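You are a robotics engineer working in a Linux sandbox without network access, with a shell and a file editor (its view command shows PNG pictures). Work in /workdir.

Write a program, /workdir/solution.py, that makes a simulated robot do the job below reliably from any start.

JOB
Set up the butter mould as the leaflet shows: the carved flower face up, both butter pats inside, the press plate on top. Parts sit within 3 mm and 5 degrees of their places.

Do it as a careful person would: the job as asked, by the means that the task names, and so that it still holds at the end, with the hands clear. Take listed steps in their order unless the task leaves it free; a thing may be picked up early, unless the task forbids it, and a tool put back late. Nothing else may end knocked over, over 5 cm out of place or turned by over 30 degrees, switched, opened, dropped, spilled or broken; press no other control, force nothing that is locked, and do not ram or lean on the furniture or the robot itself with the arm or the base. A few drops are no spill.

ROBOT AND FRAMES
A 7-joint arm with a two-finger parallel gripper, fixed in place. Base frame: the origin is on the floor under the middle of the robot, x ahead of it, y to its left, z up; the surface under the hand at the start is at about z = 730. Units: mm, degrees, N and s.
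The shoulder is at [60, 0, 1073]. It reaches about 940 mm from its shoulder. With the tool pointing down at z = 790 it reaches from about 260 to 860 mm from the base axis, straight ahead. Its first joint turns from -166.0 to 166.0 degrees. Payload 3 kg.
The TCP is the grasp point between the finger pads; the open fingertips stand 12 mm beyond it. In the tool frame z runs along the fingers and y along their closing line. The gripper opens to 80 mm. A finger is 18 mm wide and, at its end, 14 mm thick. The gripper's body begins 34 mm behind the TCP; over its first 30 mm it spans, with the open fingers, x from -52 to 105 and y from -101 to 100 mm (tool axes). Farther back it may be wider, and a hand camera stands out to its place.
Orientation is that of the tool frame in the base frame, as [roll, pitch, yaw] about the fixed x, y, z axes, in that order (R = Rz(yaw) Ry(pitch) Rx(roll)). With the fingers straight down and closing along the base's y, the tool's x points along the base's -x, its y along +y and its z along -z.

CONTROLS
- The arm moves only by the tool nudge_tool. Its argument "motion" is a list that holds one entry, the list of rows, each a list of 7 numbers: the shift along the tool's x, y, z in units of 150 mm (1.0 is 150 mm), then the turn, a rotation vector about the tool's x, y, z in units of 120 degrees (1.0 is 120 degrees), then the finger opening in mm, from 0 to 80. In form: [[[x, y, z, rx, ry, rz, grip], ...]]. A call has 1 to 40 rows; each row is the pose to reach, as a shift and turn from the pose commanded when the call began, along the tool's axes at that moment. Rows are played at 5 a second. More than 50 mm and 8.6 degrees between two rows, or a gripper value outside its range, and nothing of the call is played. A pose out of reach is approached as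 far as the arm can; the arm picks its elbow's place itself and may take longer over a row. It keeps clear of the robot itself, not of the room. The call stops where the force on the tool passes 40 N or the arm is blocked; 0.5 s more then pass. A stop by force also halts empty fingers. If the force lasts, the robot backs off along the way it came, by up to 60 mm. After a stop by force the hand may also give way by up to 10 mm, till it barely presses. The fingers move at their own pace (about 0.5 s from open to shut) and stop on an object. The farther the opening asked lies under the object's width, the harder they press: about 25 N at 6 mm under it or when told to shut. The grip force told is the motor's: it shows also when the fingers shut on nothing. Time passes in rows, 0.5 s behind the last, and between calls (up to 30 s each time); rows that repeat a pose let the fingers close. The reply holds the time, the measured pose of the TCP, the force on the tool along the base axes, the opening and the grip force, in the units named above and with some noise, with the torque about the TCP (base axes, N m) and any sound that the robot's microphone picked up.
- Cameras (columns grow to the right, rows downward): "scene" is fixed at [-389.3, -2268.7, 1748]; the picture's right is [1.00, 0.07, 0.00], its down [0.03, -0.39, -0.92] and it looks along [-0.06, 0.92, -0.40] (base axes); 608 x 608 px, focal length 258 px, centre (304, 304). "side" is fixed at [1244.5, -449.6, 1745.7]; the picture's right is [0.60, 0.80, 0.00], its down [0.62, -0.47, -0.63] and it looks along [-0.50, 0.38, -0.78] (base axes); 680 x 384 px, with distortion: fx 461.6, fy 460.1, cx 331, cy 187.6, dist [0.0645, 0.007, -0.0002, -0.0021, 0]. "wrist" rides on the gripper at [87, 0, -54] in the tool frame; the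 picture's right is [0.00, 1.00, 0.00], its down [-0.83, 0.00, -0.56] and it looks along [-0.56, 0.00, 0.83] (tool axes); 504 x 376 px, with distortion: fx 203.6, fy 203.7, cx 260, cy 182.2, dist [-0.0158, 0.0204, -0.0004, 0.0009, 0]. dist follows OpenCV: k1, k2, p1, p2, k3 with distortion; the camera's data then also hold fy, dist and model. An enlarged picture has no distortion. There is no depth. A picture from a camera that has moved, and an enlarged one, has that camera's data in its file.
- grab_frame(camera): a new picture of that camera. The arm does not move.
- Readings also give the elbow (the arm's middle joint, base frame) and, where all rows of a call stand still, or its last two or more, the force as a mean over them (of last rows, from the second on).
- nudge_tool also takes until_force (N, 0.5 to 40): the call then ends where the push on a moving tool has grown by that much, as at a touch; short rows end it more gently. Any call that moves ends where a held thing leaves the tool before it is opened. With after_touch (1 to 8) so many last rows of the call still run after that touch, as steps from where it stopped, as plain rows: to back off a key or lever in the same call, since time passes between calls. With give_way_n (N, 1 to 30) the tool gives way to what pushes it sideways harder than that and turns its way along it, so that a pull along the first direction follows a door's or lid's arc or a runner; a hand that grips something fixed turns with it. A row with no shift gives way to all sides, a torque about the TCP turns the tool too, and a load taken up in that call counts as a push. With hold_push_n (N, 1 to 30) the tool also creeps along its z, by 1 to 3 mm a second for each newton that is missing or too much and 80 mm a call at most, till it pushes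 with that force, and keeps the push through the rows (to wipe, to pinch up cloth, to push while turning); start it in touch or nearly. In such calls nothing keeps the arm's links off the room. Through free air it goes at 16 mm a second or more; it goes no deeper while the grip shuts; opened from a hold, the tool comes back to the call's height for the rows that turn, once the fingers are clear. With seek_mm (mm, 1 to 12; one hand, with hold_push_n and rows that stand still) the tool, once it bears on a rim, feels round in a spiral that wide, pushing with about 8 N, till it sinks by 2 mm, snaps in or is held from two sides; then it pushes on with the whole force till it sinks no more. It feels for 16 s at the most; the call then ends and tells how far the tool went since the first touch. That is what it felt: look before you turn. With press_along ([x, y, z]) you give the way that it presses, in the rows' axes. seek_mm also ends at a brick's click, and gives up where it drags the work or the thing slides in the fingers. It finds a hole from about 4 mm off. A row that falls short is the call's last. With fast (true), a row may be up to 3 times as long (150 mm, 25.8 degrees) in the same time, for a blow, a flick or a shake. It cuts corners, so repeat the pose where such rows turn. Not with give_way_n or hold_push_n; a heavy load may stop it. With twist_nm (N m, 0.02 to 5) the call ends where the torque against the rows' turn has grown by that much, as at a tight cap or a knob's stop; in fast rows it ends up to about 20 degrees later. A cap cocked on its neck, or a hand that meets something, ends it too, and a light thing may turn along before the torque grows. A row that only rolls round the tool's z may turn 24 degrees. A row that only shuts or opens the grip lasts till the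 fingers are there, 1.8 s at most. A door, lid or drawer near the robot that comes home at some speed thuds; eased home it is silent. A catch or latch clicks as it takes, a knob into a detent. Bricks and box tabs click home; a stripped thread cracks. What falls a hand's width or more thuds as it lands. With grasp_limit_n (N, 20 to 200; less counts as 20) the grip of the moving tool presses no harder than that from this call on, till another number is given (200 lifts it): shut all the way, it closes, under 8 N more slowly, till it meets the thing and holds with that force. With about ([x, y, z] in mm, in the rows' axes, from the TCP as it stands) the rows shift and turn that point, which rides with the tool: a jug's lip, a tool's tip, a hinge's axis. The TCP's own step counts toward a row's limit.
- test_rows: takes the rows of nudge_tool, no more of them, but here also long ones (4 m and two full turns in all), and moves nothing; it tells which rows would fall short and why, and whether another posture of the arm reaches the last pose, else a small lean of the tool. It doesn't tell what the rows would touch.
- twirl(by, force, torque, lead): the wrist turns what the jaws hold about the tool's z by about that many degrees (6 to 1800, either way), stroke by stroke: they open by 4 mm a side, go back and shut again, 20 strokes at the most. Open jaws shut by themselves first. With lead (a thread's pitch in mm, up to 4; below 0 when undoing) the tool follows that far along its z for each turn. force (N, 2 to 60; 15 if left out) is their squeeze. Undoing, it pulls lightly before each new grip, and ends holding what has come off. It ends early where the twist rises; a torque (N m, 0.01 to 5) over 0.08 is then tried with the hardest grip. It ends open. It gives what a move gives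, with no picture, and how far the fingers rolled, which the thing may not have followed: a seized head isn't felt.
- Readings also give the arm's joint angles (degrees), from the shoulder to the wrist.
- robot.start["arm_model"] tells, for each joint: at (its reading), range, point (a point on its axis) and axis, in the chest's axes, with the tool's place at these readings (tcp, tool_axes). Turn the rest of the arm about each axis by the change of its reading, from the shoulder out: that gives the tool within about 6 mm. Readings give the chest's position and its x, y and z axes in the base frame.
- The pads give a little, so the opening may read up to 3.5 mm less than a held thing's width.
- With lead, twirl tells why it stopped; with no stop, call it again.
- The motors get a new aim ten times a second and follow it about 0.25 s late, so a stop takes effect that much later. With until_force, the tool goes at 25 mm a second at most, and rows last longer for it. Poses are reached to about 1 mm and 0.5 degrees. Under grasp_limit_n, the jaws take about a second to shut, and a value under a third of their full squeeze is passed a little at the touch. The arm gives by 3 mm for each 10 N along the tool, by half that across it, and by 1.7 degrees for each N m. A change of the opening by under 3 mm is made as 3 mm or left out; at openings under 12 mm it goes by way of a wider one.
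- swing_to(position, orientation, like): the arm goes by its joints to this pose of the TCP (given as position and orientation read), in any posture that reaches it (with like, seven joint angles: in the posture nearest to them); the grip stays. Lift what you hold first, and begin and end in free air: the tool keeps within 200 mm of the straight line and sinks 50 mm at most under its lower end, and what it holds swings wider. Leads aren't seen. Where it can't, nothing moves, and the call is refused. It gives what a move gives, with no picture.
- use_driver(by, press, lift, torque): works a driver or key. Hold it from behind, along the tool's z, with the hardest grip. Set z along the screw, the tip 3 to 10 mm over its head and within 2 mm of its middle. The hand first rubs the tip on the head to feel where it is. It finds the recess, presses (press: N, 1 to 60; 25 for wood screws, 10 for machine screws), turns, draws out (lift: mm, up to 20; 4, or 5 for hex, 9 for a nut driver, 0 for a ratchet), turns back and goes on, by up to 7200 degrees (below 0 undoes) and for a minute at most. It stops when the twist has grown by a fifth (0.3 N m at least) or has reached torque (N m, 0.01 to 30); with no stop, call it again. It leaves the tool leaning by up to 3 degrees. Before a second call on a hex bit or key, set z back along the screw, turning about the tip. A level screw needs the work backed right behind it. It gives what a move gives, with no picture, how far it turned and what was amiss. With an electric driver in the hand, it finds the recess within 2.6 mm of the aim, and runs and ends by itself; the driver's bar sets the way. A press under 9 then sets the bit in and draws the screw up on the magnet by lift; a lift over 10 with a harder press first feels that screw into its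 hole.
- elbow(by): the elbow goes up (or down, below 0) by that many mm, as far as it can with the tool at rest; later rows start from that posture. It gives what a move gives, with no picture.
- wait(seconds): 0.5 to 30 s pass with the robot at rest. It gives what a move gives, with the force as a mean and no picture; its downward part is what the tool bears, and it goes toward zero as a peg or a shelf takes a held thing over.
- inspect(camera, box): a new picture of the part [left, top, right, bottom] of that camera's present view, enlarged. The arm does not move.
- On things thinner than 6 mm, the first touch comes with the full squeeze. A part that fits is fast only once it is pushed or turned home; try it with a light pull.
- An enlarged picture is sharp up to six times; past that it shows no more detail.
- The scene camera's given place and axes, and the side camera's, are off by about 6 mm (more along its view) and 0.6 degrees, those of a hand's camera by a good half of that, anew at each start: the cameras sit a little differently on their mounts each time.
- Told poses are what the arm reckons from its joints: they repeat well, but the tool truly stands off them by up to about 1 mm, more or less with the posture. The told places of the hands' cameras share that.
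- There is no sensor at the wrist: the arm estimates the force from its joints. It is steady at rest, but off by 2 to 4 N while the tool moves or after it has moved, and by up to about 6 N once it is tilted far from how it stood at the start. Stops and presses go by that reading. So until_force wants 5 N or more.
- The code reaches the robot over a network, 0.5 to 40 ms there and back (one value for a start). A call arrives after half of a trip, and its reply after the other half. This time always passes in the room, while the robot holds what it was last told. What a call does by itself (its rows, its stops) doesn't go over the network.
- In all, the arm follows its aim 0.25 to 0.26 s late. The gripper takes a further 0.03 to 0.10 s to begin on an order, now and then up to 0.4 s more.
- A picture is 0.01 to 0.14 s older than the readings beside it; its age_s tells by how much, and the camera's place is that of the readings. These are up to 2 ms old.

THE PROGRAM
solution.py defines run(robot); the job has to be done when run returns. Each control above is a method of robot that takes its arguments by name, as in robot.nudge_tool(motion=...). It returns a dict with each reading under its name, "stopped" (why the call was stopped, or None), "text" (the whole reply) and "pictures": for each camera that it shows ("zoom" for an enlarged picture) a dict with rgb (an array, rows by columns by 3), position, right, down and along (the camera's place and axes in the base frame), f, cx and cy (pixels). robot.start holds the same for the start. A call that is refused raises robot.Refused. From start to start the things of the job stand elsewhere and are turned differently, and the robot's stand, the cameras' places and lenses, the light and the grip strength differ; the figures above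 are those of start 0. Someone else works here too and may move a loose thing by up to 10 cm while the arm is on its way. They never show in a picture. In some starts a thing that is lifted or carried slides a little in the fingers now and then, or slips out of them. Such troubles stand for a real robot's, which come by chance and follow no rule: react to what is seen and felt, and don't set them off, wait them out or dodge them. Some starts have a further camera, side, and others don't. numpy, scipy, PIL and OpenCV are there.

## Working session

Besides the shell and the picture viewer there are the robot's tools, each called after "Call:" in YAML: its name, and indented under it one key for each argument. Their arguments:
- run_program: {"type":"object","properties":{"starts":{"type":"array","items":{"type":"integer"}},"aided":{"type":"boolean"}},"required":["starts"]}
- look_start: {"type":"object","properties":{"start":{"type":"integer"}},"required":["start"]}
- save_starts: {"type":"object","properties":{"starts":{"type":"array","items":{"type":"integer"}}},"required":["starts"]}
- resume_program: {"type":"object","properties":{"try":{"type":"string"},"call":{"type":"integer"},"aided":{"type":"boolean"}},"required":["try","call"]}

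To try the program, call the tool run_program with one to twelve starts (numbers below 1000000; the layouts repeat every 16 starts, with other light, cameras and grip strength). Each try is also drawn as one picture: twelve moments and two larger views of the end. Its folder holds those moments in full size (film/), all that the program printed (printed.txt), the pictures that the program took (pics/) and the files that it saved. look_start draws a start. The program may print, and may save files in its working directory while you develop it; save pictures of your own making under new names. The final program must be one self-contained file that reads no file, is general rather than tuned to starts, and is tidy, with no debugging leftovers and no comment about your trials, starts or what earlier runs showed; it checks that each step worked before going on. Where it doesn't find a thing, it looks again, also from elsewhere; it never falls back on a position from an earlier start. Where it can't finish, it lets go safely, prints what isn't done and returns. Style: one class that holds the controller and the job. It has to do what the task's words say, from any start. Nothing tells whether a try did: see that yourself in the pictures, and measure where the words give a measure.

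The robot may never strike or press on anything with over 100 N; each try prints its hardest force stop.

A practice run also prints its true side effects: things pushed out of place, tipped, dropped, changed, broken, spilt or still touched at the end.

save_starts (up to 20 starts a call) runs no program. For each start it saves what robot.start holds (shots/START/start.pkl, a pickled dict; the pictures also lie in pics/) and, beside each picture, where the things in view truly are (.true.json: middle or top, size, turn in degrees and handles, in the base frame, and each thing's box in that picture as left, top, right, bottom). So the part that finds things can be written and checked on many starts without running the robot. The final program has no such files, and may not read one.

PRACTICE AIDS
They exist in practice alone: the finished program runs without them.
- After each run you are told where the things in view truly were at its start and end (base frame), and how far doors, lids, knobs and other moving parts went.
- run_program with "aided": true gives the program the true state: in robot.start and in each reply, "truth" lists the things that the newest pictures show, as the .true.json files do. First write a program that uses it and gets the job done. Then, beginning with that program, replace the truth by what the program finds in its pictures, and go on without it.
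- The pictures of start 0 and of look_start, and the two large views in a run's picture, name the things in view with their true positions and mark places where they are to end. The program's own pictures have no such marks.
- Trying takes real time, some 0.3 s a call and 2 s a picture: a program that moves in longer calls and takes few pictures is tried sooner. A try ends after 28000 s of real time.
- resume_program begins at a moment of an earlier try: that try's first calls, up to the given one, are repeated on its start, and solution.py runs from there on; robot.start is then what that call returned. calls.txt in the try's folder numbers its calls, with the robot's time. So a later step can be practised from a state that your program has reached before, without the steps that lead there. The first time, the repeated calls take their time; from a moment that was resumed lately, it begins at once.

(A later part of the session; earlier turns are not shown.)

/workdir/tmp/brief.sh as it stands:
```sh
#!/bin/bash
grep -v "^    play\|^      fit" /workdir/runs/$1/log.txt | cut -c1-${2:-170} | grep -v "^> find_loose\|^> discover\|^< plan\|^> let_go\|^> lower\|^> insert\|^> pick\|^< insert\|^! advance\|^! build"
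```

```bash
cd /workdir && echo 17; bash tmp/brief.sh 026_start17 190 | sed -n '/board was dropped for practice/,$p' | grep -v "misfit\|^   [sfpc]" | head -24; echo 22;  bash tmp/brief.sh 026_start22 190 | sed -n '/board was dropped for practice/,$p' | grep -v "misfit\|^   [sfp]\|see_work" | head -100
```

```text
17
! insert: RuntimeError('the end board was dropped for practice')
> build  t=326 call=175 cpu=92
> survey  t=326 call=175 cpu=92
< find_loose end [-207.16  -57.37    4.15 -126.21    1.07 -127.56] mid [266.73 642.44 745.45] s=0.95 c=1.00 e=0.40 n=790
< survey 
   end [-317.44  -65.57    0.61    0.3     0.01   -0.43] seat=None racked=True
   end [-207.15  -57.37    4.4  -127.1     0.43 -127.25] seat=None racked=False
> advance end t=355 call=197 cpu=105
< pick gap=10.1 at [159.55 738.06 742.07   0.01  -0.03 -45.13]
< see_work seat [59.61  0.15 30.   -0.   -0.    0.37] grip [ 0.14  0.09 43.45  0.83 -0.68 90.15]
< see_work seat [59.64  0.17 30.   -0.   -0.    0.46] grip [ 0.28  0.23 44.37  0.13  0.17 90.24]
< see_work seat [59.67  0.19 30.   -0.   -0.    0.29] grip [-0.01 -0.02 44.56  0.02  0.11 90.08]
< see_work seat [59.54  0.11 30.   -0.   -0.    0.21] grip [ 0.33 -0.37 44.72  0.15  0.21 89.99]
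< lower True [60.14  0.93 28.64  0.07  0.07  0.19]
> check_placed end 0 t=413 call=218 cpu=107
> check_mould t=413 call=218 cpu=107
> advance end t=427 call=231 cpu=109
> make_way end t=427 call=231 cpu=109
> carry_aside end  t=427 call=231 cpu=109
< pick gap=79.8 at [243.41 665.97 744.85 100.75 -41.88 100.75]
< carry_aside False
> carry_aside end  t=438 call=234 cpu=115
< pick gap=63.8 at [242.88 666.33 744.62 100.72 -41.89 100.73]
> set_down   t=472 call=241 cpu=134
22
! insert: RuntimeError('the end board was dropped for practice')
> build  t=315 call=180 cpu=92
> survey  t=315 call=180 cpu=92
< find_loose end [-206.27  -52.21    3.91  125.64   -0.89  128.48] mid [597.52 363.16 744.71] s=0.95 c=1.00 e=0.37 n=762
< survey 
   end [-318.8   -65.53    1.02   -0.07   -0.12   -0.24] seat=None racked=True
   clamp [ 294.37 -112.77   -3.66    6.16    2.23   27.28] seat=None racked=False
   clamp [331.81 -30.43   1.05  -0.18   0.    88.53] seat=None racked=False
   end [-206.29  -52.16    4.46  126.75   -0.62  127.02] seat=None racked=False
> advance end t=346 call=205 cpu=107
< pick gap=9.9 at [585.45 508.38 741.93  -0.     0.03 -90.16]
< lower True [59.63  1.07 29.69 -0.15 -0.01  0.02]
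> check_placed end 0 t=407 call=227 cpu=108
> check_mould t=407 call=227 cpu=108
> advance end t=419 call=239 cpu=110
> make_way end t=419 call=239 cpu=110
> carry_aside end  t=419 call=239 cpu=110
< carry_aside False
> carry_aside end  t=419 call=239 cpu=113
< pick gap=80.1 at [ 564.31  364.25  742.34 -126.93    1.79 -127.06]
< carry_aside False
> slide end t=465 call=249 cpu=131
< slide False [-139.58  -53.48    4.62   -0.3   -90.06   -0.43]
! make_way: RuntimeError('there is no way to take the end board')
> free_hand t=477 call=253 cpu=136
> build  t=485 call=255 cpu=136
> survey  t=485 call=255 cpu=136
< survey 
   end [59.5  0.  30.  -0.  -0.   0. ] seat=0 racked=False
   clamp [ 294.61 -112.08   -4.25    6.32    2.29   27.41] seat=None racked=False
   clamp [331.86 -29.67   0.62   0.    -0.05  88.66] seat=None racked=False
   end [-140.05  -53.59    5.03   -0.24  -90.03   -0.29] seat=None racked=False
> advance end t=515 call=279 cpu=138
> make_way end t=515 call=279 cpu=138
> carry_aside end  t=515 call=279 cpu=138
< carry_aside False
> carry_aside end  t=515 call=279 cpu=141
< pick gap=65.3 at [630.26 362.66 744.87  -0.68 -89.99  -0.68]
> set_down   t=550 call=287 cpu=156
< carry_aside True
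> advance end t=562 call=295 cpu=157
> make_way end t=562 call=295 cpu=157
> carry_aside end  t=562 call=295 cpu=157
< pick gap=80.1 at [367.3  394.17 734.38 100.97 -41.62 100.97]
< carry_aside False
> slide end t=584 call=302 cpu=169
< slide True [-138.44 -283.9    -6.85  -36.76  -83.73  -34.26]
> advance end t=621 call=315 cpu=170
> make_way end t=621 call=315 cpu=170
> carry_aside end  t=621 call=315 cpu=170
< carry_aside False
> slide end t=621 call=315 cpu=173
< slide True [-164.53 -235.15   -7.08   98.83  -41.43  102.42]
> advance end t=655 call=329 cpu=175
> make_way end t=655 call=329 cpu=175
> carry_aside end  t=655 call=329 cpu=175
< carry_aside False
> slide end t=655 call=329 cpu=179
< slide True [-145.61 -281.17   -7.17 -100.72  -41.3  -101.8 ]
> advance end t=691 call=343 cpu=181
> make_way end t=691 call=343 cpu=181
> carry_aside end  t=691 call=343 cpu=181
< carry_aside False
> slide end t=691 call=343 cpu=185
< slide True [-127.02 -281.56   -8.03 -100.44  -40.69 -101.57]
> advance end t=711 call=353 cpu=186
> make_way end t=711 call=353 cpu=186
> carry_aside end  t=711 call=353 cpu=186
< carry_aside False
> slide end t=711 call=353 cpu=190
< slide False [-127.02 -281.56   -8.03 -100.44  -40.69 -101.57]
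! make_way: RuntimeError('there is no way to take the end board')
> free_hand t=711 call=353 cpu=191
> build  t=719 call=355 cpu=191
> survey  t=719 call=355 cpu=191
< survey 
   end [59.5 -0.  30.   0.  -0.  -0. ] seat=0 racked=False
   clamp [ 294.72 -111.88   -4.77    6.36    2.3    27.42] seat=None racked=False
   clamp [331.96 -29.47   0.13   0.05  -0.06  88.67] seat=None racked=False
   end [-125.72 -283.79   -5.87 -101.09  -41.35 -101.15] seat=None racked=False
> advance end t=733 call=367 cpu=193
> make_way end t=733 call=367 cpu=193
> carry_aside end  t=733 call=367 cpu=193
< pick gap=64.2 at [366.33 316.43 734.68 100.99 -41.6  100.99]
> set_down   t=762 call=375 cpu=201
< carry_aside True
> advance end t=782 call=384 cpu=201
< pick gap=9.9 at [391.48 370.19 729.7   -0.     0.   -45.6 ]
< lower True [-58.84   1.39  29.09  -0.46   0.09   0.32]
> check_placed end 1 t=828 call=405 cpu=203
> check_mould t=828 call=405 cpu=203
> advance clamp t=842 call=419 cpu=204
< pick gap=15.4 at [ 619.79 -141.93  739.81    0.     -0.     -1.64]
! insert: RuntimeError('the clamp was dropped for practice')
> build  t=871 call=432 cpu=207
> survey  t=871 call=432 cpu=207
< find_loose clamp [314.82 -36.05   2.4   21.93 -19.92  90.37] mid [ 602.26 -125.45  766.32] s=0.96 c=1.00 e=0.32 n=675
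< survey 
   end [59.5 -0.  30.  -0.  -0.  -0. ] seat=0 racked=False
   clamp [ 294.71 -112.87   -4.86    5.95    1.94   27.56] seat=None racked=False
```

```bash
cd /workdir && bash tmp/brief.sh 026_start16 190 | sed -n '/board was dropped for practice/,/clamp was dropped/p' | grep -v "^   [fpc]" | head -100
```

```text
! insert: RuntimeError('the end board was dropped for practice')
> build  t=321 call=179 cpu=93
> survey  t=321 call=179 cpu=93
< find_loose end [-224.88  -62.38  -25.14   -8.64   -0.78  179.59] mid [688.96 267.66 747.54] s=0.65 c=1.00 e=0.63 n=441
< misfit side [0.32 0.31]
< misfit side [0.41 0.87]
< survey 
   side [  0. -34.  20.  -0.  -0.  -0.] seat=1 racked=False
   side [ -0.  34.  20.   0.   0. 180.] seat=0 racked=False
   end [-317.39  -66.29    1.62    0.19    0.25   -0.19] seat=None racked=True
   end [-224.88  -62.38  -25.14   -8.64   -0.78  179.59] seat=None racked=False
> advance end t=350 call=202 cpu=106
< pick gap=10.0 at [685.82 356.41 741.66  -0.01  -0.02 -90.52]
< see_work seat [59.29  0.1  30.    0.   -0.    0.27] grip [-0.33 -0.43 44.36 -0.15  0.29 90.23]
< see_work seat [59.32  0.04 30.    0.   -0.    0.29] grip [-0.68 -0.58 44.37 -0.08  0.22 90.32]
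< see_work seat [59.34  0.06 30.    0.   -0.    0.22] grip [-0.67 -0.81 44.27  0.99 -0.64 90.42]
< see_work seat [59.43 -0.08 30.   -0.    0.   -0.1 ] grip [-0.79 -0.74 45.06  0.75 -0.1  90.22]
< lower True [59.54  0.93 28.36  0.58 -0.35  0.65]
> check_placed end 0 t=409 call=223 cpu=109
> check_mould t=409 call=223 cpu=109
< misfit end [1.3  0.68]
< misfit side [0.59 0.32]
< misfit side [0.35 0.89]
> advance end t=422 call=236 cpu=111
< pick gap=79.9 at [656.46 269.19 747.39  68.31  67.74  68.65]
> make_way end t=430 call=239 cpu=112
> carry_aside end  t=430 call=239 cpu=112
! pick: RuntimeError('the hand met something on its way to the end board')
! carry_aside: RuntimeError('the hand met something on its way to the end board')
! make_way: RuntimeError('the hand met something on its way to the end board')
> free_hand t=452 call=246 cpu=118
> build  t=457 call=248 cpu=118
> survey  t=457 call=248 cpu=118
< misfit end [1.62 0.36]
< misfit side [0.52 0.28]
< misfit side [0.44 0.88]
< survey 
   side [ -0. -34.  20.  -0.  -0.  -0.] seat=1 racked=False
   side [ -0.  34.  20.  -0.   0. 180.] seat=0 racked=False
   end [59.5 -0.  30.  -0.  -0.  -0. ] seat=0 racked=False
   end [-229.    -95.94   10.29   -4.78  123.09  126.11] seat=None racked=False
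> advance end t=492 call=272 cpu=121
> make_way end t=492 call=272 cpu=121
> carry_aside end  t=492 call=272 cpu=121
< pick gap=10.0 at [654.65 270.87 749.49  68.95  66.92  68.11]
> set_down   t=512 call=279 cpu=128
< carry_aside True
> advance end t=533 call=288 cpu=128
< pick gap=10.0 at [495.73 252.98 725.63  -1.26  -0.4  -44.31]
< see_work seat [-59.67  -0.04  30.    -0.    -0.     0.19] grip [ -0.55 -15.41  42.94 -11.11  10.95  89.59]
< see_work seat [-59.77  -0.07  30.     0.    -0.     0.34] grip [ -0.69 -15.88  43.18 -11.26  11.14  89.63]
< see_work seat [-59.75   0.04  30.    -0.     0.    -0.05] grip [ -0.44 -16.21  43.51 -11.43  11.31  89.66]
< see_work seat [-59.41   0.11  30.     0.     0.    -0.61] grip [ -0.61 -16.6   43.61 -11.58  11.55  89.65]
< lower False [-59.32   0.67  87.41   0.32  -0.33   0.12]
! see_work: RuntimeError('a side board is out of place')
! insert: RuntimeError('a side board is out of place')
> free_hand t=576 call=310 cpu=130
> set_down   t=576 call=310 cpu=130
> build  t=592 call=319 cpu=130
> survey  t=592 call=319 cpu=130
< misfit end [1.   1.35]
< misfit side [5.44 9.32]
< misfit side [0.02 0.42]
< survey 
   side [ -0.13 -33.28  20.86   9.32  -0.05   0.04] seat=None racked=False
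   side [  0.  34.  20.   0.   0. 180.] seat=0 racked=False
   end [59.5  0.  30.  -0.   0.   0. ] seat=0 racked=False
   end [  57.11 -229.12  -10.17   -0.09    0.07   -0.12] seat=None racked=False
> advance side t=605 call=332 cpu=133
< pick gap=11.8 at [712.98  38.36 761.49   4.17  -5.85 -90.15]
< see_work seat [  0. -34.  20.  -0.   0.  -0.] grip [  -0.06   -0.56   54.97    0.89    0.2  -179.77]
< see_work seat [  0. -34.  20.   0.   0.  -0.] grip [  -0.11   -0.39   55.25    1.36    0.21 -179.69]
< see_work seat [  0. -34.  20.   0.   0.  -0.] grip [   0.14   -0.59   55.41    1.33    0.24 -179.69]
< see_work seat [  0. -34.  20.  -0.  -0.   0.] grip [   0.04   -0.08   55.25    1.25    0.13 -179.69]
< lower True [ -0.12 -34.44  20.99   0.04  -0.1   -0.14]
> check_placed side 1 t=643 call=352 cpu=134
> check_mould t=643 call=352 cpu=134
< misfit end [0.7  1.15]
< misfit side [0.36 0.5 ]
< misfit side [0.08 0.23]
> advance end t=659 call=366 cpu=135
< pick gap=10.0 at [524.16 -17.28 729.64  -0.    -0.   -90.46]
< see_work seat [-59.71  -0.06  30.     0.     0.     0.37] grip [-0.49  1.21 45.43 -1.43  1.31 90.22]
< see_work seat [-59.63  -0.13  30.     0.     0.     0.41] grip [-0.61  1.22 45.46 -1.42  1.34 90.28]
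< see_work seat [-59.66  -0.08  30.     0.     0.     0.52] grip [-0.68  0.4  45.27 -0.82  0.84 90.26]
! see_work: RuntimeError('a side board is out of place')
! insert: RuntimeError('a side board is out of place')
> free_hand t=698 call=384 cpu=137
> set_down   t=698 call=384 cpu=137
> build  t=714 call=392 cpu=138
> survey  t=714 call=392 cpu=138
< misfit end [0.58 0.97]
< misfit side [0.31 0.18]
< misfit side [0.11 0.42]
< survey 
   side [  0. -34.  20.   0.   0.   0.] seat=1 racked=False
   side [  0.  34.  20.   0.  -0. 180.] seat=0 racked=False
   end [59.5  0.  30.   0.   0.   0. ] seat=0 racked=False
   end [  58.56 -220.04  -10.95    0.07    0.21   -0.33] seat=None racked=False
> advance end t=726 call=404 cpu=140
```

```bash
cd /workdir && grep -v "fit#.* v \[.*,\|^> find_loose\|misfit" runs/026_start17/log.txt | sed -n '/> carry_aside end  t=427/,/> build/p' | cut -c1-200; bash tmp/brief.sh 026_start17 | grep "^   end" | tail -3; cat tmp/t23.py
```

```text
> carry_aside end  t=427 call=231 cpu=109
< plan cost=10.41 grip=[ 11.    0.    5.    0.  127.5   0. ] w=65 open=80.0 rel=77 target=[-271.18 -280.1    55.25 -166.17  -68.87   -0.02]
> pick end   t=427 call=231 cpu=112
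    play 10 [-202.11  -58.07  144.86] err [-0.    0.32  0.12] gap=79.8 g=0.0 F=[-1.3, -2.0, 0.8] str=679 J=[90, 53, -12, 66, -20, 85, -48] 
    play 14 u [-202.3   -57.47   65.06] err [ 0.01 -0.11 -0.13] gap=79.8 g=0.2 F=[-1.5, -2.2, 3.0] str=683 J=[89, 61, -11, 64, -20, 80, -45] 
      fit#186 end v [74] [-207.42  -57.38    4.05 -127.17    0.26 -127.35] d [-0.89 -0.06 -0.16 -0.03  0.11  0.01] s=0.98 e=0.04 n=84
      fit#187 end v [74] [-207.42  -57.38    4.04 -127.17    0.29 -127.33] d [-0.01  0.    0.   -0.   -0.01  0.03] s=0.98 e=0.04 n=84
      fit#188 end v [74] [-174.62  -90.45    2.04  -69.18  -69.13  -69.52] d [-1.98 -0.14 -0.03 -0.01  0.07  0.  ] s=0.98 e=0.09 n=84
      fit#189 end v [74] [-207.39  -57.35    4.42 -127.31    0.26 -127.24] d [-0.25 -0.02  0.03 -0.01  0.    0.  ] s=0.98 e=0.07 n=84
< plan none
< pick gap=79.8 at [243.41 665.97 744.85 100.75 -41.88 100.75]
< carry_aside False
> carry_aside end  t=438 call=234 cpu=115
< plan cost=4.56 grip=[ 9.5  0.  33.   0.  90.   0. ] w=65 open=80.0 rel=77 target=[-204.57 -236.61   -5.69  100.96  -41.86  100.81]
> pick end   t=438 call=234 cpu=132
    play 6 [-174.21  -57.17   98.35] err [ 0.13 -0.45  0.37] gap=79.8 g=0.0 F=[-0.6, -2.5, 0.5] str=589 J=[72, 39, 1, 97, -1, 44, -62] 
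    play 6 u [-174.37  -57.1    64.25] err [-0.01 -0.45  0.15] gap=79.8 g=0.1 F=[0.6, -1.0, 2.1] str=590 J=[71, 43, 1, 97, -1, 40, -62] 
      fit#190 end v [75] [-208.28  -57.48    3.63 -126.58    0.28 -127.97] d [-0.79  0.13 -0.89 -0.01  0.65  0.01] s=0.98 e=0.06 n=90
      fit#191 end v [75] [-208.29  -57.48    3.62  126.58   -0.27  127.97] d [-0.01  0.   -0.01  0.   -0.   -0.01] s=0.98 e=0.06 n=90
      fit#192 end v [75] [-176.21  -90.59    2.67  -69.74  -68.36  -68.7 ] d [-1.24 -0.87 -0.04 -0.01  0.02  1.64] s=0.98 e=0.12 n=90
      fit#193 end v [75] [-208.02  -57.48    4.19  127.3    -0.29  127.24] d [-0.48 -0.01  0.27 -0.01  0.01  0.  ] s=0.98 e=0.17 n=90
< plan cost=4.56 grip=[ 9.5  0.  33.   0.  90.   0. ] w=65 open=80.0 rel=77 target=[-204.57 -236.61   -5.69  100.96  -41.86  100.81]
    play 4 [-174.37  -57.1    64.35] err [-0.01 -0.31  0.01] gap=79.8 g=0.0 F=[0.6, -0.9, 2.2] str=590 J=[71, 43, 1, 97, -1, 40, -62] 
    play 10 u [-175.24  -58.13   14.14] err [-0.22  0.55 -0.47] gap=79.8 g=0.0 F=[1.1, -1.9, 0.5] str=597 J=[72, 48, 0, 95, 0, 37, -63] 
    play 4 [-175.31  -58.34   14.04] err [-0.23  0.6  -0.23] gap=63.8 g=35.3 F=[0.7, -1.6, 0.4] str=597 J=[72, 48, 0, 95, 0, 36, -63] 
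    play 5 [-175.59  -57.95   31.44] err [-0.44 -0.01  0.44] gap=63.8 g=35.7 F=[1.4, -1.8, -0.8] str=595 J=[72, 46, 0, 96, 0, 38, -63] 
< pick gap=63.8 at [242.88 666.33 744.62 100.72 -41.89 100.73]
> set_down   t=472 call=241 cpu=134
    play 12 [-181.04 -259.95   85.91] err [ 0.26 -0.22  0.22] gap=63.8 g=35.2 F=[0.5, -0.7, 0.3] str=421 J=[91, 19, -7, 136, 5, 25, -10] 
    play 10 u [-181.21 -259.83   28.81] err [ 0.16 -0.12  0.3 ] gap=63.8 g=36.0 F=[1.0, -2.5, 1.6] str=430 J=[89, 28, -5, 134, 6, 18, -11] 
      fit#194 end v [76] [-204.35 -236.64   19.38  101.1   -41.89  100.69] d [ 0.27 -0.06 -0.   -0.1   0.06 -0.23] s=0.96 e=0.25 n=93
      fit#195 end v [76] [-204.35 -236.64   19.38  101.01  -41.87  100.74] d [ 0.26 -0.06 -0.   -0.12  0.13 -0.23] s=0.96 e=0.25 n=93
    play 6 u [-181.65 -260.34    3.21] err [ 0.23  0.52 -4.4 ] gap=63.8 g=35.5 F=[-0.1, -1.1, 0.9] str=436 J=[88, 32, -4, 133, 6, 15, -11] stopped in row 7: the force on the tool changed by as much a
> let_go  t=480 call=245 cpu=134
    play 4 [-181.65 -260.34    3.21] err [0. 0. 0.] gap=77.0 g=0.2 F=[-0.2, -1.2, 1.1] str=436 J=[88, 32, -4, 133, 6, 15, -11] 
    play 3 [-181.86 -260.3    18.61] err [-0.2   0.1   0.12] gap=77.0 g=0.1 F=[0.8, -0.5, 0.4] str=432 J=[88, 29, -4, 134, 6, 17, -11] 
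    play 3 [-181.12 -259.97   63.91] err [ 0.06 -0.73 -0.21] gap=79.8 g=0.0 F=[1.5, -1.7, -0.1] str=423 J=[89, 22, -5, 135, 4, 22, -10] 
      fit#196 end v [77] [-204.81 -236.62   -7.67  100.55  -42.11  101.24] d [-1.45 -0.36 -0.38 -0.07  0.48  0.36] s=0.95 e=0.14 n=111
< carry_aside True
> advance end t=484 call=249 cpu=134
> make_way end t=484 call=249 cpu=134
> carry_aside end  t=484 call=249 cpu=134
< plan none
< carry_aside False
> slide end t=484 call=249 cpu=137
    play 13 [-181.6  -260.11   95.91] err [ 0.06  0.17 -0.43] gap=79.8 g=0.0 F=[0.0, -1.3, -0.2] str=422 J=[106, 19, -21, 135, 14, 28, 74] 
    play 8 u [-181.2  -259.88   52.91] err [-0.34 -0.03 -0.06] gap=79.8 g=0.0 F=[1.0, -1.3, 0.5] str=425 J=[104, 25, -18, 134, 20, 22, 69] 
      fit#197 end v [78] [-203.43 -237.15   -7.59  100.95  -43.17  101.34] d [ 0.07 -0.6   1.35 -0.07 -0.51  0.8 ] s=0.96 e=0.13 n=111
      fit#198 end v [78] [-203.42 -237.15   -7.59  100.98  -43.19  101.33] d [-0.   -0.01  0.    0.01 -0.02  0.01] s=0.96 e=0.13 n=111
      fit#199 end v [78] [-204.04 -284.49   -6.34 -101.22  -41.55 -100.18] d [ 2.12  0.1  -0.8   0.2  -1.6   0.18] s=0.95 e=0.16 n=111
      fit#200 end v [78] [-204.05 -238.22   -6.1   100.91  -41.92  100.77] d [-0.37  1.2   0.31  0.06 -0.    0.  ] s=0.95 e=0.21 n=111
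    play 4 [-181.13 -259.95   52.91] err [-0.24 -0.12 -0.04] gap=9.5 g=0.1 F=[0.5, -2.0, 0.6] str=425 J=[104, 25, -18, 134, 20, 22, 69] 
    play 7 u [-180.73 -261.84   13.31] err [ 0.16 -0.16  0.03] gap=9.5 g=0.0 F=[0.1, -1.4, 1.6] str=432 J=[100, 31, -14, 133, 23, 18, 67] 
    play 6 p h [-180.87 -261.7    11.51] err [0.16 0.04 1.82] gap=10.1 g=1.3 F=[0.4, -5.0, 9.4] str=433 J=[100, 32, -13, 132, 23, 18, 67] 
    play 4 p h [-167.78 -274.63   11.37] err [0.06 1.64 1.37] gap=9.5 g=0.1 F=[0.9, 0.5, 7.3] str=415 J=[100, 30, -13, 136, 23, 16, 66] 
    play 4 [-166.92 -275.8    28.77] err [ 0.25 -0.26  3.56] gap=9.5 g=0.0 F=[0.7, -1.5, -0.6] str=409 J=[101, 27, -15, 137, 22, 18, 67] 
    play 4 [-166.54 -275.7    78.57] err [-0.4 -0.1  0.2] gap=79.5 g=0.1 F=[0.7, -1.0, -1.0] str=402 J=[105, 19, -19, 139, 16, 24, 72] 
      fit#201 end v [79] [-188.88 -250.53   -8.08  101.64  -43.04  100.07] d [ 0.06 -0.34 -0.18  0.12 -0.46 -0.29] s=0.77 e=0.33 n=111
      fit#202 end v [79] [-185.92 -294.28   -7.28 -100.63  -40.94 -100.38] d [ 1.62  0.1   4.82  0.63 -0.6   0.19] s=0.73 e=0.29 n=111
      fit#203 end v [79] [-185.55 -247.08   -8.24  100.87  -43.57  101.84] d [ 0.06 -0.69  0.03  0.04 -0.27  0.39] s=0.75 e=0.21 n=111
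      fit#204 end v [79] [-185.93 -294.22   -7.44 -100.47  -41.28 -100.85] d [ 1.58  0.13  0.14  0.09 -0.96  0.48] s=0.74 e=0.31 n=111
      fit#205 end v [79] [-185.5  -247.04   -8.43  100.79  -44.19  102.24] d [ 0.26  0.31  0.08  0.04 -0.45 -0.21] s=0.73 e=0.23 n=111
      fit#206 end v [79] [-187.67 -295.97   -8.94  -96.94  -40.52 -103.79] d [ 1.18  0.19 -3.39  0.14  1.25  0.03] s=0.82 e=0.34 n=111
< slide True [-187.67 -295.97   -8.94  -96.94  -40.52 -103.79]
> advance end t=507 call=260 cpu=139
> make_way end t=507 call=260 cpu=139
> carry_aside end  t=507 call=260 cpu=139
< plan cost=8.83 grip=[ 11.     0.    61.    68.88   0.   166.3 ] w=65 open=80.0 rel=77 target=[-271.23 -259.96  -10.7     0.13   -0.01   45.02]
> pick end   t=507 call=260 cpu=143
    play 7 [-145.33 -252.96   99.11] err [ 0.12  0.5  -0.62] gap=79.5 g=0.0 F=[-0.8, -2.8, -0.5] str=468 J=[79, 24, -11, 126, 50, 61, 32] 
    play 8 u [-145.14 -253.5    55.51] err [-0.09 -0.1   0.08] gap=79.5 g=0.1 F=[0.8, -2.9, 0.4] str=475 J=[78, 30, -9, 124, 52, 58, 28] 
      fit#207 end v [80] [-189.15 -297.5    -5.84  -98.43  -42.6  -104.  ] d [ 3.24  0.05 -1.93 -0.2  -1.45 -1.68] s=0.88 e=0.23 n=84
      fit#208 end v [80] [-189.15 -297.5    -5.68  -98.46  -42.67 -104.11] d [ 0.16 -0.    0.01 -0.05  0.   -0.12] s=0.89 e=0.23 n=84
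      fit#209 end v [80] [-143.72 -298.42   -6.45  -34.53  -87.87  -36.69] d [-3.02 -1.49  0.39 -0.05 -0.28 -0.03] s=0.91 e=0.20 n=84
      fit#210 end v [80] [-143.35 -298.55   -6.44  -35.1   -84.84  -35.26] d [-0.55  0.14 -0.33  0.22 -0.   -0.  ] s=0.88 e=0.34 n=84
< plan none
< pick gap=79.5 at [118.03 450.17 734.55 -69.32 -69.26 -69.32]
< carry_aside False
> slide end t=516 call=263 cpu=146
    play 8 [-166.32 -275.24   98.27] err [-0.35 -0.07  0.24] gap=79.5 g=0.2 F=[1.3, -0.8, -0.1] str=400 J=[106, 16, -21, 140, 13, 26, 74] 
    play 8 u [-166.56 -275.22   53.37] err [-0.15  0.03  0.25] gap=79.5 g=0.1 F=[0.8, -2.2, 1.4] str=406 J=[102, 23, -16, 138, 19, 21, 70] 
      fit#211 end v [81] [-143.53 -297.52   -7.83  -34.62  -85.34  -36.22] d [-1.4   0.6   0.86 -0.24 -0.16 -1.03] s=0.95 e=0.15 n=111
      fit#212 end v [81] [-143.51 -297.49   -7.89  -34.59  -85.35  -36.24] d [-0.06  0.04  0.01  0.    0.   -0.04] s=0.94 e=0.15 n=111
      fit#213 end v [81] [-143.95 -251.21   -7.11   35.21  -84.39   35.11] d [ 0.14  0.19  0.69  0.29  1.56 -0.31] s=0.94 e=0.17 n=111
      fit#214 end v [81] [-144.03 -298.56   -6.31  -35.16  -84.83  -35.32] d [-0.43 -1.13 -0.39  0.16 -0.   -0.  ] s=0.92 e=0.21 n=111
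    play 4 [-166.56 -275.22   53.47] err [-0.1   0.02  0.07] gap=9.2 g=0.0 F=[0.8, -2.2, 1.5] str=406 J=[102, 23, -16, 138, 19, 21, 70] 
    play 7 u [-167.   -275.55   13.07] err [ 0.   -0.46  0.18] gap=9.2 g=0.0 F=[0.3, -1.5, 1.4] str=414 J=[100, 29, -13, 136, 22, 16, 68] 
    play 6 p h [-167.29 -275.27   11.47] err [ 0.01 -0.06  1.72] gap=9.2 g=0.1 F=[0.0, -4.6, 9.8] str=415 J=[99, 30, -12, 136, 22, 16, 67] 
    play 4 p h [-153.63 -288.91   11.24] err [0.01 0.64 1.41] gap=9.5 g=0.6 F=[0.9, -1.5, 7.7] str=397 J=[98, 28, -11, 140, 23, 14, 66] 
    play 4 [-152.77 -289.23   28.54] err [-0.39 -0.35  3.68] gap=9.2 g=0.0 F=[0.4, -0.8, -0.4] str=392 J=[100, 25, -14, 141, 21, 16, 68] 
    play 4 [-152.82 -289.83   79.13] err [ 0.4 -0.3 -0.6] gap=80.1 g=0.0 F=[0.0, -2.1, 0.2] str=382 J=[105, 17, -19, 143, 14, 22, 73] 
      fit#215 end v [82] [-129.35 -312.01   -7.41  -35.23  -86.24  -36.98] d [-0.08  0.43  0.24  0.21  0.24 -1.06] s=0.79 e=0.22 n=111
      fit#216 end v [82] [-128.87 -265.64   -6.49   33.92  -85.94   35.23] d [ 1.24  0.38  0.14  0.39  0.09 -0.17] s=0.82 e=0.23 n=111
      fit#217 end v [82] [-129.11 -311.82   -8.03  -34.39  -85.95  -37.53] d [ 0.1  -0.02  0.14 -0.14 -0.23  0.28] s=0.79 e=0.21 n=111
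      fit#218 end v [82] [-126.15 -263.19   -4.56   35.65  -88.38   33.71] d [ 2.04 -0.11 -3.17 -0.25 -0.87 -0.04] s=0.88 e=0.40 n=111
      fit#219 end v [82] [-129.23 -311.96   -7.93  -34.68  -85.5   -37.11] d [-0.29  0.3   0.06 -0.03 -0.3  -0.56] s=0.80 e=0.22 n=111
      fit#220 end v [82] [-128.9  -265.59   -6.5    34.64  -85.63   34.73] d [0.39 0.09 0.12 0.12 0.64 0.44] s=0.81 e=0.25 n=111
< slide True [-128.87 -265.64   -6.49   33.92  -85.94   35.23]
> advance end t=537 call=274 cpu=148
> make_way end t=537 call=274 cpu=148
> carry_aside end  t=537 call=274 cpu=148
< plan none
< carry_aside False
> slide end t=537 call=274 cpu=152
    play 13 [-152.95 -288.74   95.44] err [-0.39  0.26 -0.13] gap=80.1 g=0.0 F=[0.6, -1.4, 0.7] str=381 J=[90, 13, -7, 144, 4, 24, -9] 
    play 7 u [-152.9  -288.43   53.94] err [-0.49  0.06  0.2 ] gap=80.1 g=0.2 F=[0.9, -2.1, 0.7] str=387 J=[89, 20, -5, 142, 6, 18, -10] 
      fit#221 end v [83] [-131.32 -263.56   -8.55   36.13  -84.06   33.96] d [-2.    3.23  0.33  0.8   0.73 -2.65] s=0.96 e=0.21 n=111
      fit#222 end v [83] [-131.39 -263.47   -8.7    36.15  -83.99   33.95] d [-0.14  0.12 -0.01  0.01  0.06 -0.04] s=0.96 e=0.21 n=111
      fit#223 end v [83] [-177.41 -263.4    -7.7   100.56  -42.17  100.39] d [-0.21 -0.48  0.32 -0.49  1.51  0.24] s=0.96 e=0.13 n=111
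      fit#224 end v [83] [-176.8  -263.94   -6.66  100.51  -42.37  100.38] d [-0.86 -0.06  0.81 -0.09  0.01  0.  ] s=0.97 e=0.27 n=111
    play 4 [-152.97 -288.5    53.94] err [-0.34  0.14  0.14] gap=9.0 g=0.1 F=[0.9, -2.1, 0.6] str=387 J=[89, 20, -5, 142, 6, 18, -10] 
    play 20 u [-153.12 -288.77   47.94] err [ 0.47  0.18 -0.15] gap=9.0 g=0.0 F=[0.7, -1.6, 0.9] str=388 J=[94, 21, -10, 142, 12, 17, 15] 
    play 20 u [-152.91 -287.98   41.34] err [-0.1  -0.47  0.2 ] gap=9.0 g=0.0 F=[0.0, -1.3, 1.1] str=389 J=[102, 23, -15, 141, 21, 17, 38] 
    play 20 u [-153.27 -287.76   35.54] err [-0.22 -0.41 -0.25] gap=9.0 g=0.1 F=[1.3, -1.0, 0.7] str=391 J=[108, 25, -20, 140, 28, 18, 63] 
    play 4 u [-153.98 -287.71   12.64] err [0.29 0.09 0.15] gap=9.0 g=0.1 F=[1.7, -1.8, 2.0] str=397 J=[105, 29, -16, 139, 30, 15, 61] 
    play 6 p h [-153.77 -287.35   11.44] err [-0.11  0.19  1.3 ] gap=9.0 g=0.2 F=[0.3, -4.0, 7.2] str=398 J=[104, 29, -16, 139, 31, 15, 61] 
    play 4 p h [-140.69 -300.15   11.31] err [-0.29  1.89  1.01] gap=8.7 g=0.1 F=[0.6, 3.1, 7.0] str=380 J=[103, 27, -15, 142, 32, 13, 60] 
    play 4 [-139.69 -301.46   28.8 ] err [-0.02 -0.28  3.21] gap=9.0 g=0.0 F=[1.5, -1.0, 0.0] str=374 J=[106, 24, -18, 144, 29, 15, 62] 
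    play 4 [-139.73 -301.91   78.3 ] err [ 0.3 -0.2  0.5] gap=80.1 g=0.0 F=[0.2, -1.0, 0.5] str=364 J=[112, 16, -26, 146, 19, 21, 69] 
      fit#225 end v [84] [-158.34 -272.65   -8.29   99.42  -42.29  101.07] d [ 0.16 -5.28 -0.11 -0.05  0.42  1.26] s=0.77 e=0.30 n=111
      fit#226 end v [84] [-159.36 -319.79   -6.07 -102.44  -42.33 -100.84] d [ 1.54 -0.02  4.65  0.08 -0.14 -0.21] s=0.78 e=0.25 n=111
      fit#227 end v [84] [-158.24 -272.6    -8.48   99.97  -43.89  101.56] d [ 0.17  0.21 -0.02 -0.79  0.51 -0.07] s=0.77 e=0.28 n=111
      fit#228 end v [84] [-161.16 -321.7    -8.41  -97.82  -40.27 -103.97] d [ 1.48 -0.38 -3.98 -0.61  1.65 -0.65] s=0.87 e=0.42 n=111
      fit#229 end v [84] [-158.4  -272.78   -7.67  100.53  -42.89  100.55] d [-1.09 -0.4  -0.14  0.21  0.88  0.86] s=0.76 e=0.31 n=111
      fit#230 end v [84] [-159.31 -319.9    -6.17 -102.18  -41.38 -100.33] d [ 0.83  0.04 -0.05  0.29 -0.57 -0.77] s=0.77 e=0.27 n=111
< slide True [-161.16 -321.7    -8.41  -97.82  -40.27 -103.97]
> advance end t=574 call=287 cpu=154
> make_way end t=574 call=287 cpu=154
> carry_aside end  t=574 call=287 cpu=154
< plan cost=8.85 grip=[ 11.     0.    61.    68.88   0.   166.3 ] w=65 open=80.0 rel=77 target=[-271.23 -259.96  -10.7     0.13   -0.01   45.02]
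> pick end   t=574 call=287 cpu=158
    play 7 [-118.02 -280.24   98.84] err [ 0.43 -0.46  0.  ] gap=80.1 g=0.1 F=[-0.2, -2.1, 0.0] str=435 J=[87, 21, -21, 132, 53, 62, 27] 
    play 8 u [-118.19 -279.86   55.14] err [-0.2  -0.15  0.56] gap=80.1 g=0.1 F=[0.4, -1.3, 1.3] str=444 J=[86, 27, -18, 130, 57, 60, 23] 
      fit#231 end v [85] [-164.15 -323.98   -8.48  -99.61  -40.68 -102.59] d [ 0.16 -0.46 -3.73 -0.07 -1.7   0.24] s=0.88 e=0.16 n=84
      fit#232 end v [85] [-164.16 -323.98   -8.43  -99.76  -40.8  -102.54] d [ 0.05 -0.01 -0.01 -0.01 -0.14 -0.07] s=0.88 e=0.15 n=84
      fit#233 end v [85] [-117.02 -324.31   -8.51  -34.67  -85.85  -37.46] d [-1.05  0.46 -0.17 -0.35 -0.29 -0.4 ] s=0.92 e=0.21 n=84
      fit#234 end v [85] [-117.16 -325.12   -6.4   -35.35  -84.77  -35.51] d [-0.44 -0.66 -0.48  0.68 -0.   -0.  ] s=0.83 e=0.30 n=84
< plan none
< pick gap=80.1 at [117.74 412.87 734.66 -69.55 -69.11 -69.55]
< carry_aside False
> slide end t=583 call=291 cpu=161
    play 8 [-139.86 -301.67   98.2 ] err [-0.45 -0.17  0.24] gap=80.1 g=0.1 F=[0.5, -1.2, 1.7] str=363 J=[114, 12, -29, 147, 14, 23, 72] 
    play 8 u [-140.03 -301.86   53.7 ] err [-0.15 -0.27 -0.04] gap=80.1 g=0.2 F=[0.9, -1.0, 0.5] str=369 J=[108, 20, -22, 145, 24, 18, 66] 
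      fit#235 end v [86] [-117.06 -323.87   -7.61  -35.24  -85.14  -36.91] d [-1.21  0.95  0.81 -0.77 -0.14 -1.08] s=0.96 e=0.13 n=111
      fit#236 end v [86] [-117.01 -323.81   -7.67  -35.21  -85.16  -36.92] d [-0.06  0.08  0.01  0.01 -0.01 -0.03] s=0.96 e=0.13 n=111
      fit#237 end v [86] [-116.8  -277.55   -6.84   34.67  -84.58   34.41] d [ 0.13  0.21  0.68  0.34  1.56 -0.36] s=0.94 e=0.10 n=111
      fit#238 end v [86] [-117.51 -324.9    -6.18  -35.82  -84.63  -35.99] d [-0.22 -1.12 -0.43  0.14 -0.   -0.  ] s=0.95 e=0.18 n=111
    play 4 [-140.03 -301.86   53.8 ] err [-0.11 -0.19 -0.13] gap=9.8 g=0.0 F=[1.0, -0.9, 0.5] str=369 J=[108, 20, -22, 145, 24, 18, 66] 
    play 7 u [-140.68 -301.42   12.9 ] err [0.31 0.02 0.48] gap=9.8 g=0.0 F=[0.7, -1.8, 0.7] str=379 J=[103, 27, -15, 142, 30, 13, 62] 
    play 6 p h [-140.76 -301.35   11.2 ] err [0.31 0.12 2.04] gap=9.8 g=0.0 F=[0.1, -2.3, 7.4] str=380 J=[102, 27, -14, 142, 30, 13, 62] 
    play 4 p h [-127.6  -314.07   11.47] err [0.04 1.83 1.13] gap=9.5 g=0.1 F=[0.5, 1.8, 7.8] str=362 J=[101, 26, -13, 146, 31, 11, 60] 
    play 4 [-126.17 -315.66   28.16] err [ 0.09 -0.83  4.09] gap=9.8 g=0.0 F=[0.5, -0.4, 0.7] str=355 J=[104, 22, -16, 147, 28, 13, 62] 
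    play 4 [-126.5  -315.56   79.07] err [ 0.11  0.4  -0.9 ] gap=79.8 g=0.1 F=[1.5, -0.9, -1.2] str=345 J=[111, 13, -26, 150, 17, 19, 70] 
      fit#239 end v [87] [-103.   -337.96   -7.43  -34.73  -86.75  -37.41] d [ 0.09  0.25  0.34  0.09  0.09 -0.74] s=0.84 e=0.21 n=111
      fit#240 end v [87] [-102.47 -291.42   -5.81   34.17  -87.23   35.33] d [ 1.56  0.44  0.02  0.26 -0.1   0.15] s=0.84 e=0.28 n=111
      fit#241 end v [87] [-102.94 -338.03   -8.48  -34.55  -84.79  -36.81] d [-0.41  0.91  0.14  0.93 -0.26 -0.89] s=0.83 e=0.24 n=111
      fit#242 end v [87] [-102.57 -291.47   -5.89   35.28  -86.19   34.37] d [ 1.47  0.73 -0.22  1.   -0.83  0.69] s=0.81 e=0.27 n=111
      fit#243 end v [87] [-102.86 -337.89   -7.93  -34.28  -86.12  -37.49] d [ 0.21 -0.22  0.03 -0.39 -0.31 -0.51] s=0.84 e=0.20 n=111
      fit#244 end v [87] [-102.4  -291.35   -5.61   35.01  -87.19   34.63] d [ 1.57 -0.18  0.14 -0.31 -0.17  0.4 ] s=0.83 e=0.28 n=111
< slide True [-102.86 -337.89   -7.93  -34.28  -86.12  -37.49]
> advance end t=605 call=302 cpu=163
> make_way end t=605 call=302 cpu=163
> carry_aside end  t=605 call=302 cpu=163
< plan none
< carry_aside False
> slide end t=605 call=302 cpu=167
< slide False [-102.86 -337.89   -7.93  -34.28  -86.12  -37.49]
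! make_way: RuntimeError('there is no way to take the end board')
! advance: RuntimeError('there is no way to take the end board')
! build: RuntimeError('there is no way to take the end board')
> free_hand t=605 call=302 cpu=167
    play 4 [-126.43 -315.49   78.97] err [-0.03  0.28 -0.53] gap=79.8 g=0.0 F=[1.5, -1.0, -1.1] str=345 J=[111, 13, -26, 150, 17, 19, 70] 
    play 9 [-125.47 -315.45  159.27] err [-0.83 -0.29 -0.3 ] gap=79.8 g=0.1 F=[0.6, -1.5, -1.3] str=344 J=[113, -2, -31, 151, -2, 32, 85] 
> build  t=613 call=304 cpu=167
   end [-102.81 -337.68   -8.1   -34.28  -86.11  -37.5 ] seat=None racked=False
   end [59.5 -0.  30.   0.   0.  -0. ] seat=0 racked=False
   end [-102.67 -337.89   -7.87  -34.28  -86.15  -37.49] seat=None racked=False
# drop, then mock recovery up to the point where the kind's step is complete
exec(open('/workdir/tmp/drop.py').read().split("if __name__=='__main__':\n    for kind")[0])
def tl(T): return np.degrees(np.arccos(np.clip(-T[2,2],-1,1)))
def mock(J,steps):
    def pick(p,plan,targets): J.held=p; p.racked=False; J.last=plan; return plan
    def note(p,t,what):
        pl=J.last; steps.append('%s>%s c%.0f t%.0f/%.0f'%(p.kind[:2],what,pl.cost,tl(pl.tool),tl(t@pl.grip)))
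    def set_down(t,r):
        p,J.held=J.held,None; note(p,t,''.join(a for v,a in zip(upward_axis(t),'xyz') if v)); p.pose=t; p.aside=True; p.seat=None
    def slide(p,target=None):
        sl=plan_slide(p,J.ground(p),sh,lens,target)
        if sl:
            p.pose=sl.places[-1]; steps.append('slide '+p.kind[:2]); 
            if target is not None: p.pose=target
        return sl is not None
    def insert(plan,seat): note(J.held,plan.target,'seat')
    def let_go(o): J.held=None
    def check_placed(p,seat): p.pose=J.sole.pose@STEPS[p.kind][seat]; p.seat=seat
    vars(J).update(pick=pick,set_down=set_down,slide=slide,insert=insert,let_go=let_go,check_placed=check_placed)
def trial(J,kind):
    steps=[]; mock(J,steps); order=list(STEPS)
    for _ in range(9):
        if not J.undone() or order.index(J.undone()[0])>order.index(kind): return True,steps
        try: J.advance(J.undone()[0])
        except RuntimeError as e: return False,steps
    return False,steps
if __name__=='__main__':
    ns=range(int(sys.argv[2]),int(sys.argv[3])) if len(sys.argv)==4 else map(int,sys.argv[2].split(','))
    ns=list(ns)
    for kind in sys.argv[1].split(','):
      for n in ns:
        J,part=scene(n,kind)
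        if not J or part.racked or part.seat is not None: continue
        d=describe(J,part); t=time.time(); ok,steps=trial(J,kind)
        print(n,'OK  ' if ok else 'FAIL',d,'|'.join(steps)[:110],'%.0fs'%(time.time()-t),flush=True)
```

```bash
cd /workdir && for s in 22 19; do echo == $s; grep -v "fit#.* v \[.*,\|^> find_loose\|misfit\|    play\|fit#.*v [0-9]" runs/026_start$s/log.txt | sed -n '/clamp was dropped/,$p' | grep "^< find_loose\|^< pick\|^! pick\|^! set_d\|^< plan cost\|fit#.* clamp\|^< slide\|^< carry" | cut -c1-175 | awk '!/fit#/ || ++n<=0 || /s=0\.[0-6]/' | head -22; done
```

```text
== 22
< find_loose clamp [314.82 -36.05   2.4   21.93 -19.92  90.37] mid [ 602.26 -125.45  766.32] s=0.96 c=1.00 e=0.32 n=675
< plan cost=2.23 grip=[ 0.    0.   50.5  -5.89  5.89 89.86] w=16 open=40.0 rel=28 target=[84. -0. 60. -0. -0. -0.]
< plan cost=2.27 grip=[ 0.    0.   50.5  -5.89  5.89 89.86] w=16 open=40.0 rel=28 target=[-84.  -0.  60.  -0.  -0.  -0.]
< plan cost=6.00 grip=[  0.   -42.    49.    17.65  17.65 -88.74] w=16 open=40.0 rel=28 target=[ 84.  -0.  60.  -0.   0. 180.]
< plan cost=6.04 grip=[  0.   -42.    49.    17.65  17.65 -88.74] w=16 open=40.0 rel=28 target=[-84.  -0.  60.  -0.   0. 180.]
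< plan cost=2.23 grip=[ 0.    0.   50.5  -5.89  5.89 89.86] w=16 open=40.0 rel=28 target=[84. -0. 60. -0. -0. -0.]
< pick gap=15.4 at [ 536.5  -104.71  736.05    5.7    -3.01  -62.28]
< plan cost=6.01 grip=[  0.   -14.    52.    17.65  17.65 -88.74] w=16 open=40.0 rel=28 target=[-84.   0.  60.   0.  -0. 180.]
      fit#369 clamp v [141] [315.84 -42.36   3.22  21.07 -19.27  88.02] d [-6.61 -0.86  1.69 -0.34  0.73 -2.55] s=0.48 e=0.24 n=131
! pick: RuntimeError('the clamp is no longer where it was')
< find_loose clamp [315.07 -42.51   9.12  70.06 -70.39  68.39] mid [ 581.14 -124.97  748.16] s=0.94 c=1.00 e=0.55 n=666
< carry_aside False
< plan cost=7.20 grip=[   8.      0.     38.    -41.77  100.84 -100.84] w=28 open=52.0 rel=40 target=[ 299.89 -105.86   53.29  -90.19    0.04    0.01]
< plan cost=7.20 grip=[   8.      0.     38.    -41.77  100.84 -100.84] w=28 open=52.0 rel=40 target=[ 299.89 -105.86   53.29  -90.19    0.04    0.01]
< pick gap=27.7 at [ 607.11 -125.18  747.91   -0.21  -90.     -0.21]
< carry_aside True
< plan cost=4.90 grip=[  0.   -31.    40.    29.36 -29.36  86.48] w=16 open=40.0 rel=28 target=[-180.2  -259.88   -8.93   -0.05    0.24  134.98]
      fit#400 clamp v [154] [ 295.01 -113.95   54.81  -83.86   -5.81   -0.51] d [-0.79  1.38 -2.34  1.71 -2.58  0.49] s=0.54 e=0.18 n=47
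! pick: RuntimeError('the clamp is no longer where it was')
< find_loose clamp [ 257.66 -110.3    36.27  -53.13   92.35   95.3 ] mid [565.19 -65.99 775.91] s=0.94 c=1.00 e=0.45 n=708
< carry_aside False
< plan cost=5.03 grip=[ -5.     7.    38.   -84.92 -35.18  35.18] w=28 open=52.0 rel=40 target=[ 300.13 -105.76   53.21   -0.12 -127.46 -127.02]
== 19
< find_loose clamp [304.99 -29.56   6.73 116.16 -18.71 117.1 ] mid [671.46 261.76 747.83] s=0.90 c=1.00 e=0.58 n=586
< plan cost=2.13 grip=[  0.    0.   50.5  -0.   -0.  -90. ] w=16 open=40.0 rel=28 target=[ 84.   0.  60.   0.   0. 180.]
< plan cost=2.17 grip=[  0.    0.   50.5  -0.   -0.  -90. ] w=16 open=40.0 rel=28 target=[-84.   0.  60.   0.   0. 180.]
< plan cost=2.13 grip=[  0.    0.   50.5  -0.   -0.  -90. ] w=16 open=40.0 rel=28 target=[ 84.   0.  60.   0.   0. 180.]
< pick gap=15.5 at [587.51 319.06 739.76  -0.    -0.    40.16]
< carry_aside False
< plan cost=9.09 grip=[  9.5    7.    38.   -80.93  46.72 -46.72] w=28 open=52.0 rel=40 target=[ 311.05 -201.58   42.59   85.04   35.15   35.26]
< plan cost=9.06 grip=[  9.5    7.    38.   -80.93  46.72 -46.72] w=28 open=52.0 rel=40 target=[ 311.05 -201.58   42.59   85.04   35.15   35.26]
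< pick gap=27.4 at [661.49 286.23 747.4   87.85 -55.05  87.84]
      fit#279 clamp v [111] [ 310.52 -201.23   41.82   84.23   37.37   36.21] d [-0.14 -0.9  -0.38 -0.18  2.31 -0.72] s=0.30 e=0.37 n=47
! set_down: RuntimeError('the clamp did not stay where it was put')
< find_loose clamp [ 239.72 -244.69   -4.32  106.79  -29.04  112.92] mid [467.55 154.4  737.28] s=0.90 c=1.00 e=0.53 n=428
< carry_aside False
< plan cost=9.35 grip=[ 8.    7.   38.   80.93 46.72 46.72] w=28 open=52.0 rel=40 target=[ 348.07 -238.17   42.58  -84.77  -35.28   35.1 ]
< plan cost=9.55 grip=[11.   21.   38.   80.93 46.72 46.72] w=28 open=52.0 rel=40 target=[ 348.07 -238.17   42.58  -84.77  -35.28   35.1 ]
< pick gap=27.4 at [462.12 179.81 737.68  79.45 -62.09  79.44]
      fit#309 clamp v [123] [ 339.16 -245.69   41.97  -86.59  -32.71   39.48] d [-12.18  -0.13   0.68  -0.34  -1.15   4.38] s=0.50 e=0.12 n=47
! set_down: RuntimeError('the clamp did not stay where it was put')
< find_loose clamp [ 319.75 -296.89   -5.75  -32.69  -81.13  -35.3 ] mid [479.87 111.92 737.38] s=0.91 c=1.00 e=0.58 n=404
< carry_aside False
< plan cost=7.92 grip=[  9.5    0.    38.    41.77 100.84 100.84] w=28 open=52.0 rel=40 target=[ 251.62 -261.38   41.64   85.12   35.36   35.15]
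< plan cost=7.92 grip=[  9.5    0.    38.    41.77 100.84 100.84] w=28 open=52.0 rel=40 target=[ 251.62 -261.38   41.64   85.12   35.36   35.15]
```

```bash
cd /workdir && export OMP_NUM_THREADS=1; grep -v "fit#.* v \[.*,\|^> find_loose\|misfit" runs/026_start22/log.txt | grep -B16 -A1 "fit#400" | cut -c1-170; python3 tmp/rec.py 026_start22 3 v152 v153 v154
```

```text
      fit#398 clamp v [152] [ 300.42 -105.75   78.37  -90.1    -0.3    -0.26] d [ 0.41  0.33 -0.32  0.01 -0.03 -0.19] s=0.94 e=0.15 n=77
    play 6 u [308.28 -67.41  53.54] err [-3.5  -0.14 -4.24] gap=27.7 g=25.6 F=[0.1, 0.2, 0.0] str=526 J=[-22, 36, -2, 113, 48, 63, -149] stopped in row 7: the force on th
> let_go  t=1103 call=532 cpu=296
    play 4 [308.28 -67.41  53.54] err [ 0.  0. -0.] gap=39.8 g=0.0 F=[1.1, 0.7, -1.6] str=526 J=[-22, 36, -2, 113, 48, 63, -149] 
    play 13 [307.92 -67.27 126.24] err [-0.01  0.1   0.56] gap=39.8 g=0.2 F=[2.1, 0.0, -1.4] str=515 J=[-22, 27, -2, 116, 45, 68, -144] 
    play 3 [307.75 -67.53 171.25] err [-0.15  0.47  0.53] gap=79.9 g=0.0 F=[-0.8, 1.1, -1.2] str=513 J=[-22, 22, -3, 116, 43, 71, -140] 
      fit#399 clamp v [153] [ 295.65 -111.71   56.43  -85.48   -4.08   -2.9 ] d [-4.77 -2.73 -5.99  4.64 -0.73 -4.18] s=0.76 e=0.34 n=110
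< carry_aside True
> advance clamp t=1109 call=536 cpu=296
> make_way clamp t=1109 call=536 cpu=296
> carry_aside clamp  t=1109 call=536 cpu=296
< plan cost=4.90 grip=[  0.   -31.    40.    29.36 -29.36  86.48] w=16 open=40.0 rel=28 target=[-180.2  -259.88   -8.93   -0.05    0.24  134.98]
> pick clamp   t=1109 call=536 cpu=298
    play 20 [292.86 -74.03 175.48] err [0.25 0.57 0.25] gap=79.9 g=0.0 F=[2.8, 0.2, 0.8] str=610 J=[8, 37, -21, 91, 2, 98, -17] 
    play 1 [292.26 -74.13 175.68] err [ 0.27  0.37 -0.06] gap=79.9 g=0.0 F=[2.4, -0.1, -0.3] str=616 J=[10, 39, -22, 89, 0, 100, -12] 
    play 2 u [292.65 -73.35 169.07] err [-0.23 -0.04 -0.68] gap=79.9 g=0.1 F=[-0.8, -0.5, 1.8] str=617 J=[-4, 38, -4, 89, -7, 100, -5] 
      fit#400 clamp v [154] [ 295.01 -113.95   54.81  -83.86   -5.81   -0.51] d [-0.79  1.38 -2.34  1.71 -2.58  0.49] s=0.54 e=0.18 n=47
! pick: RuntimeError('the clamp is no longer where it was')
```

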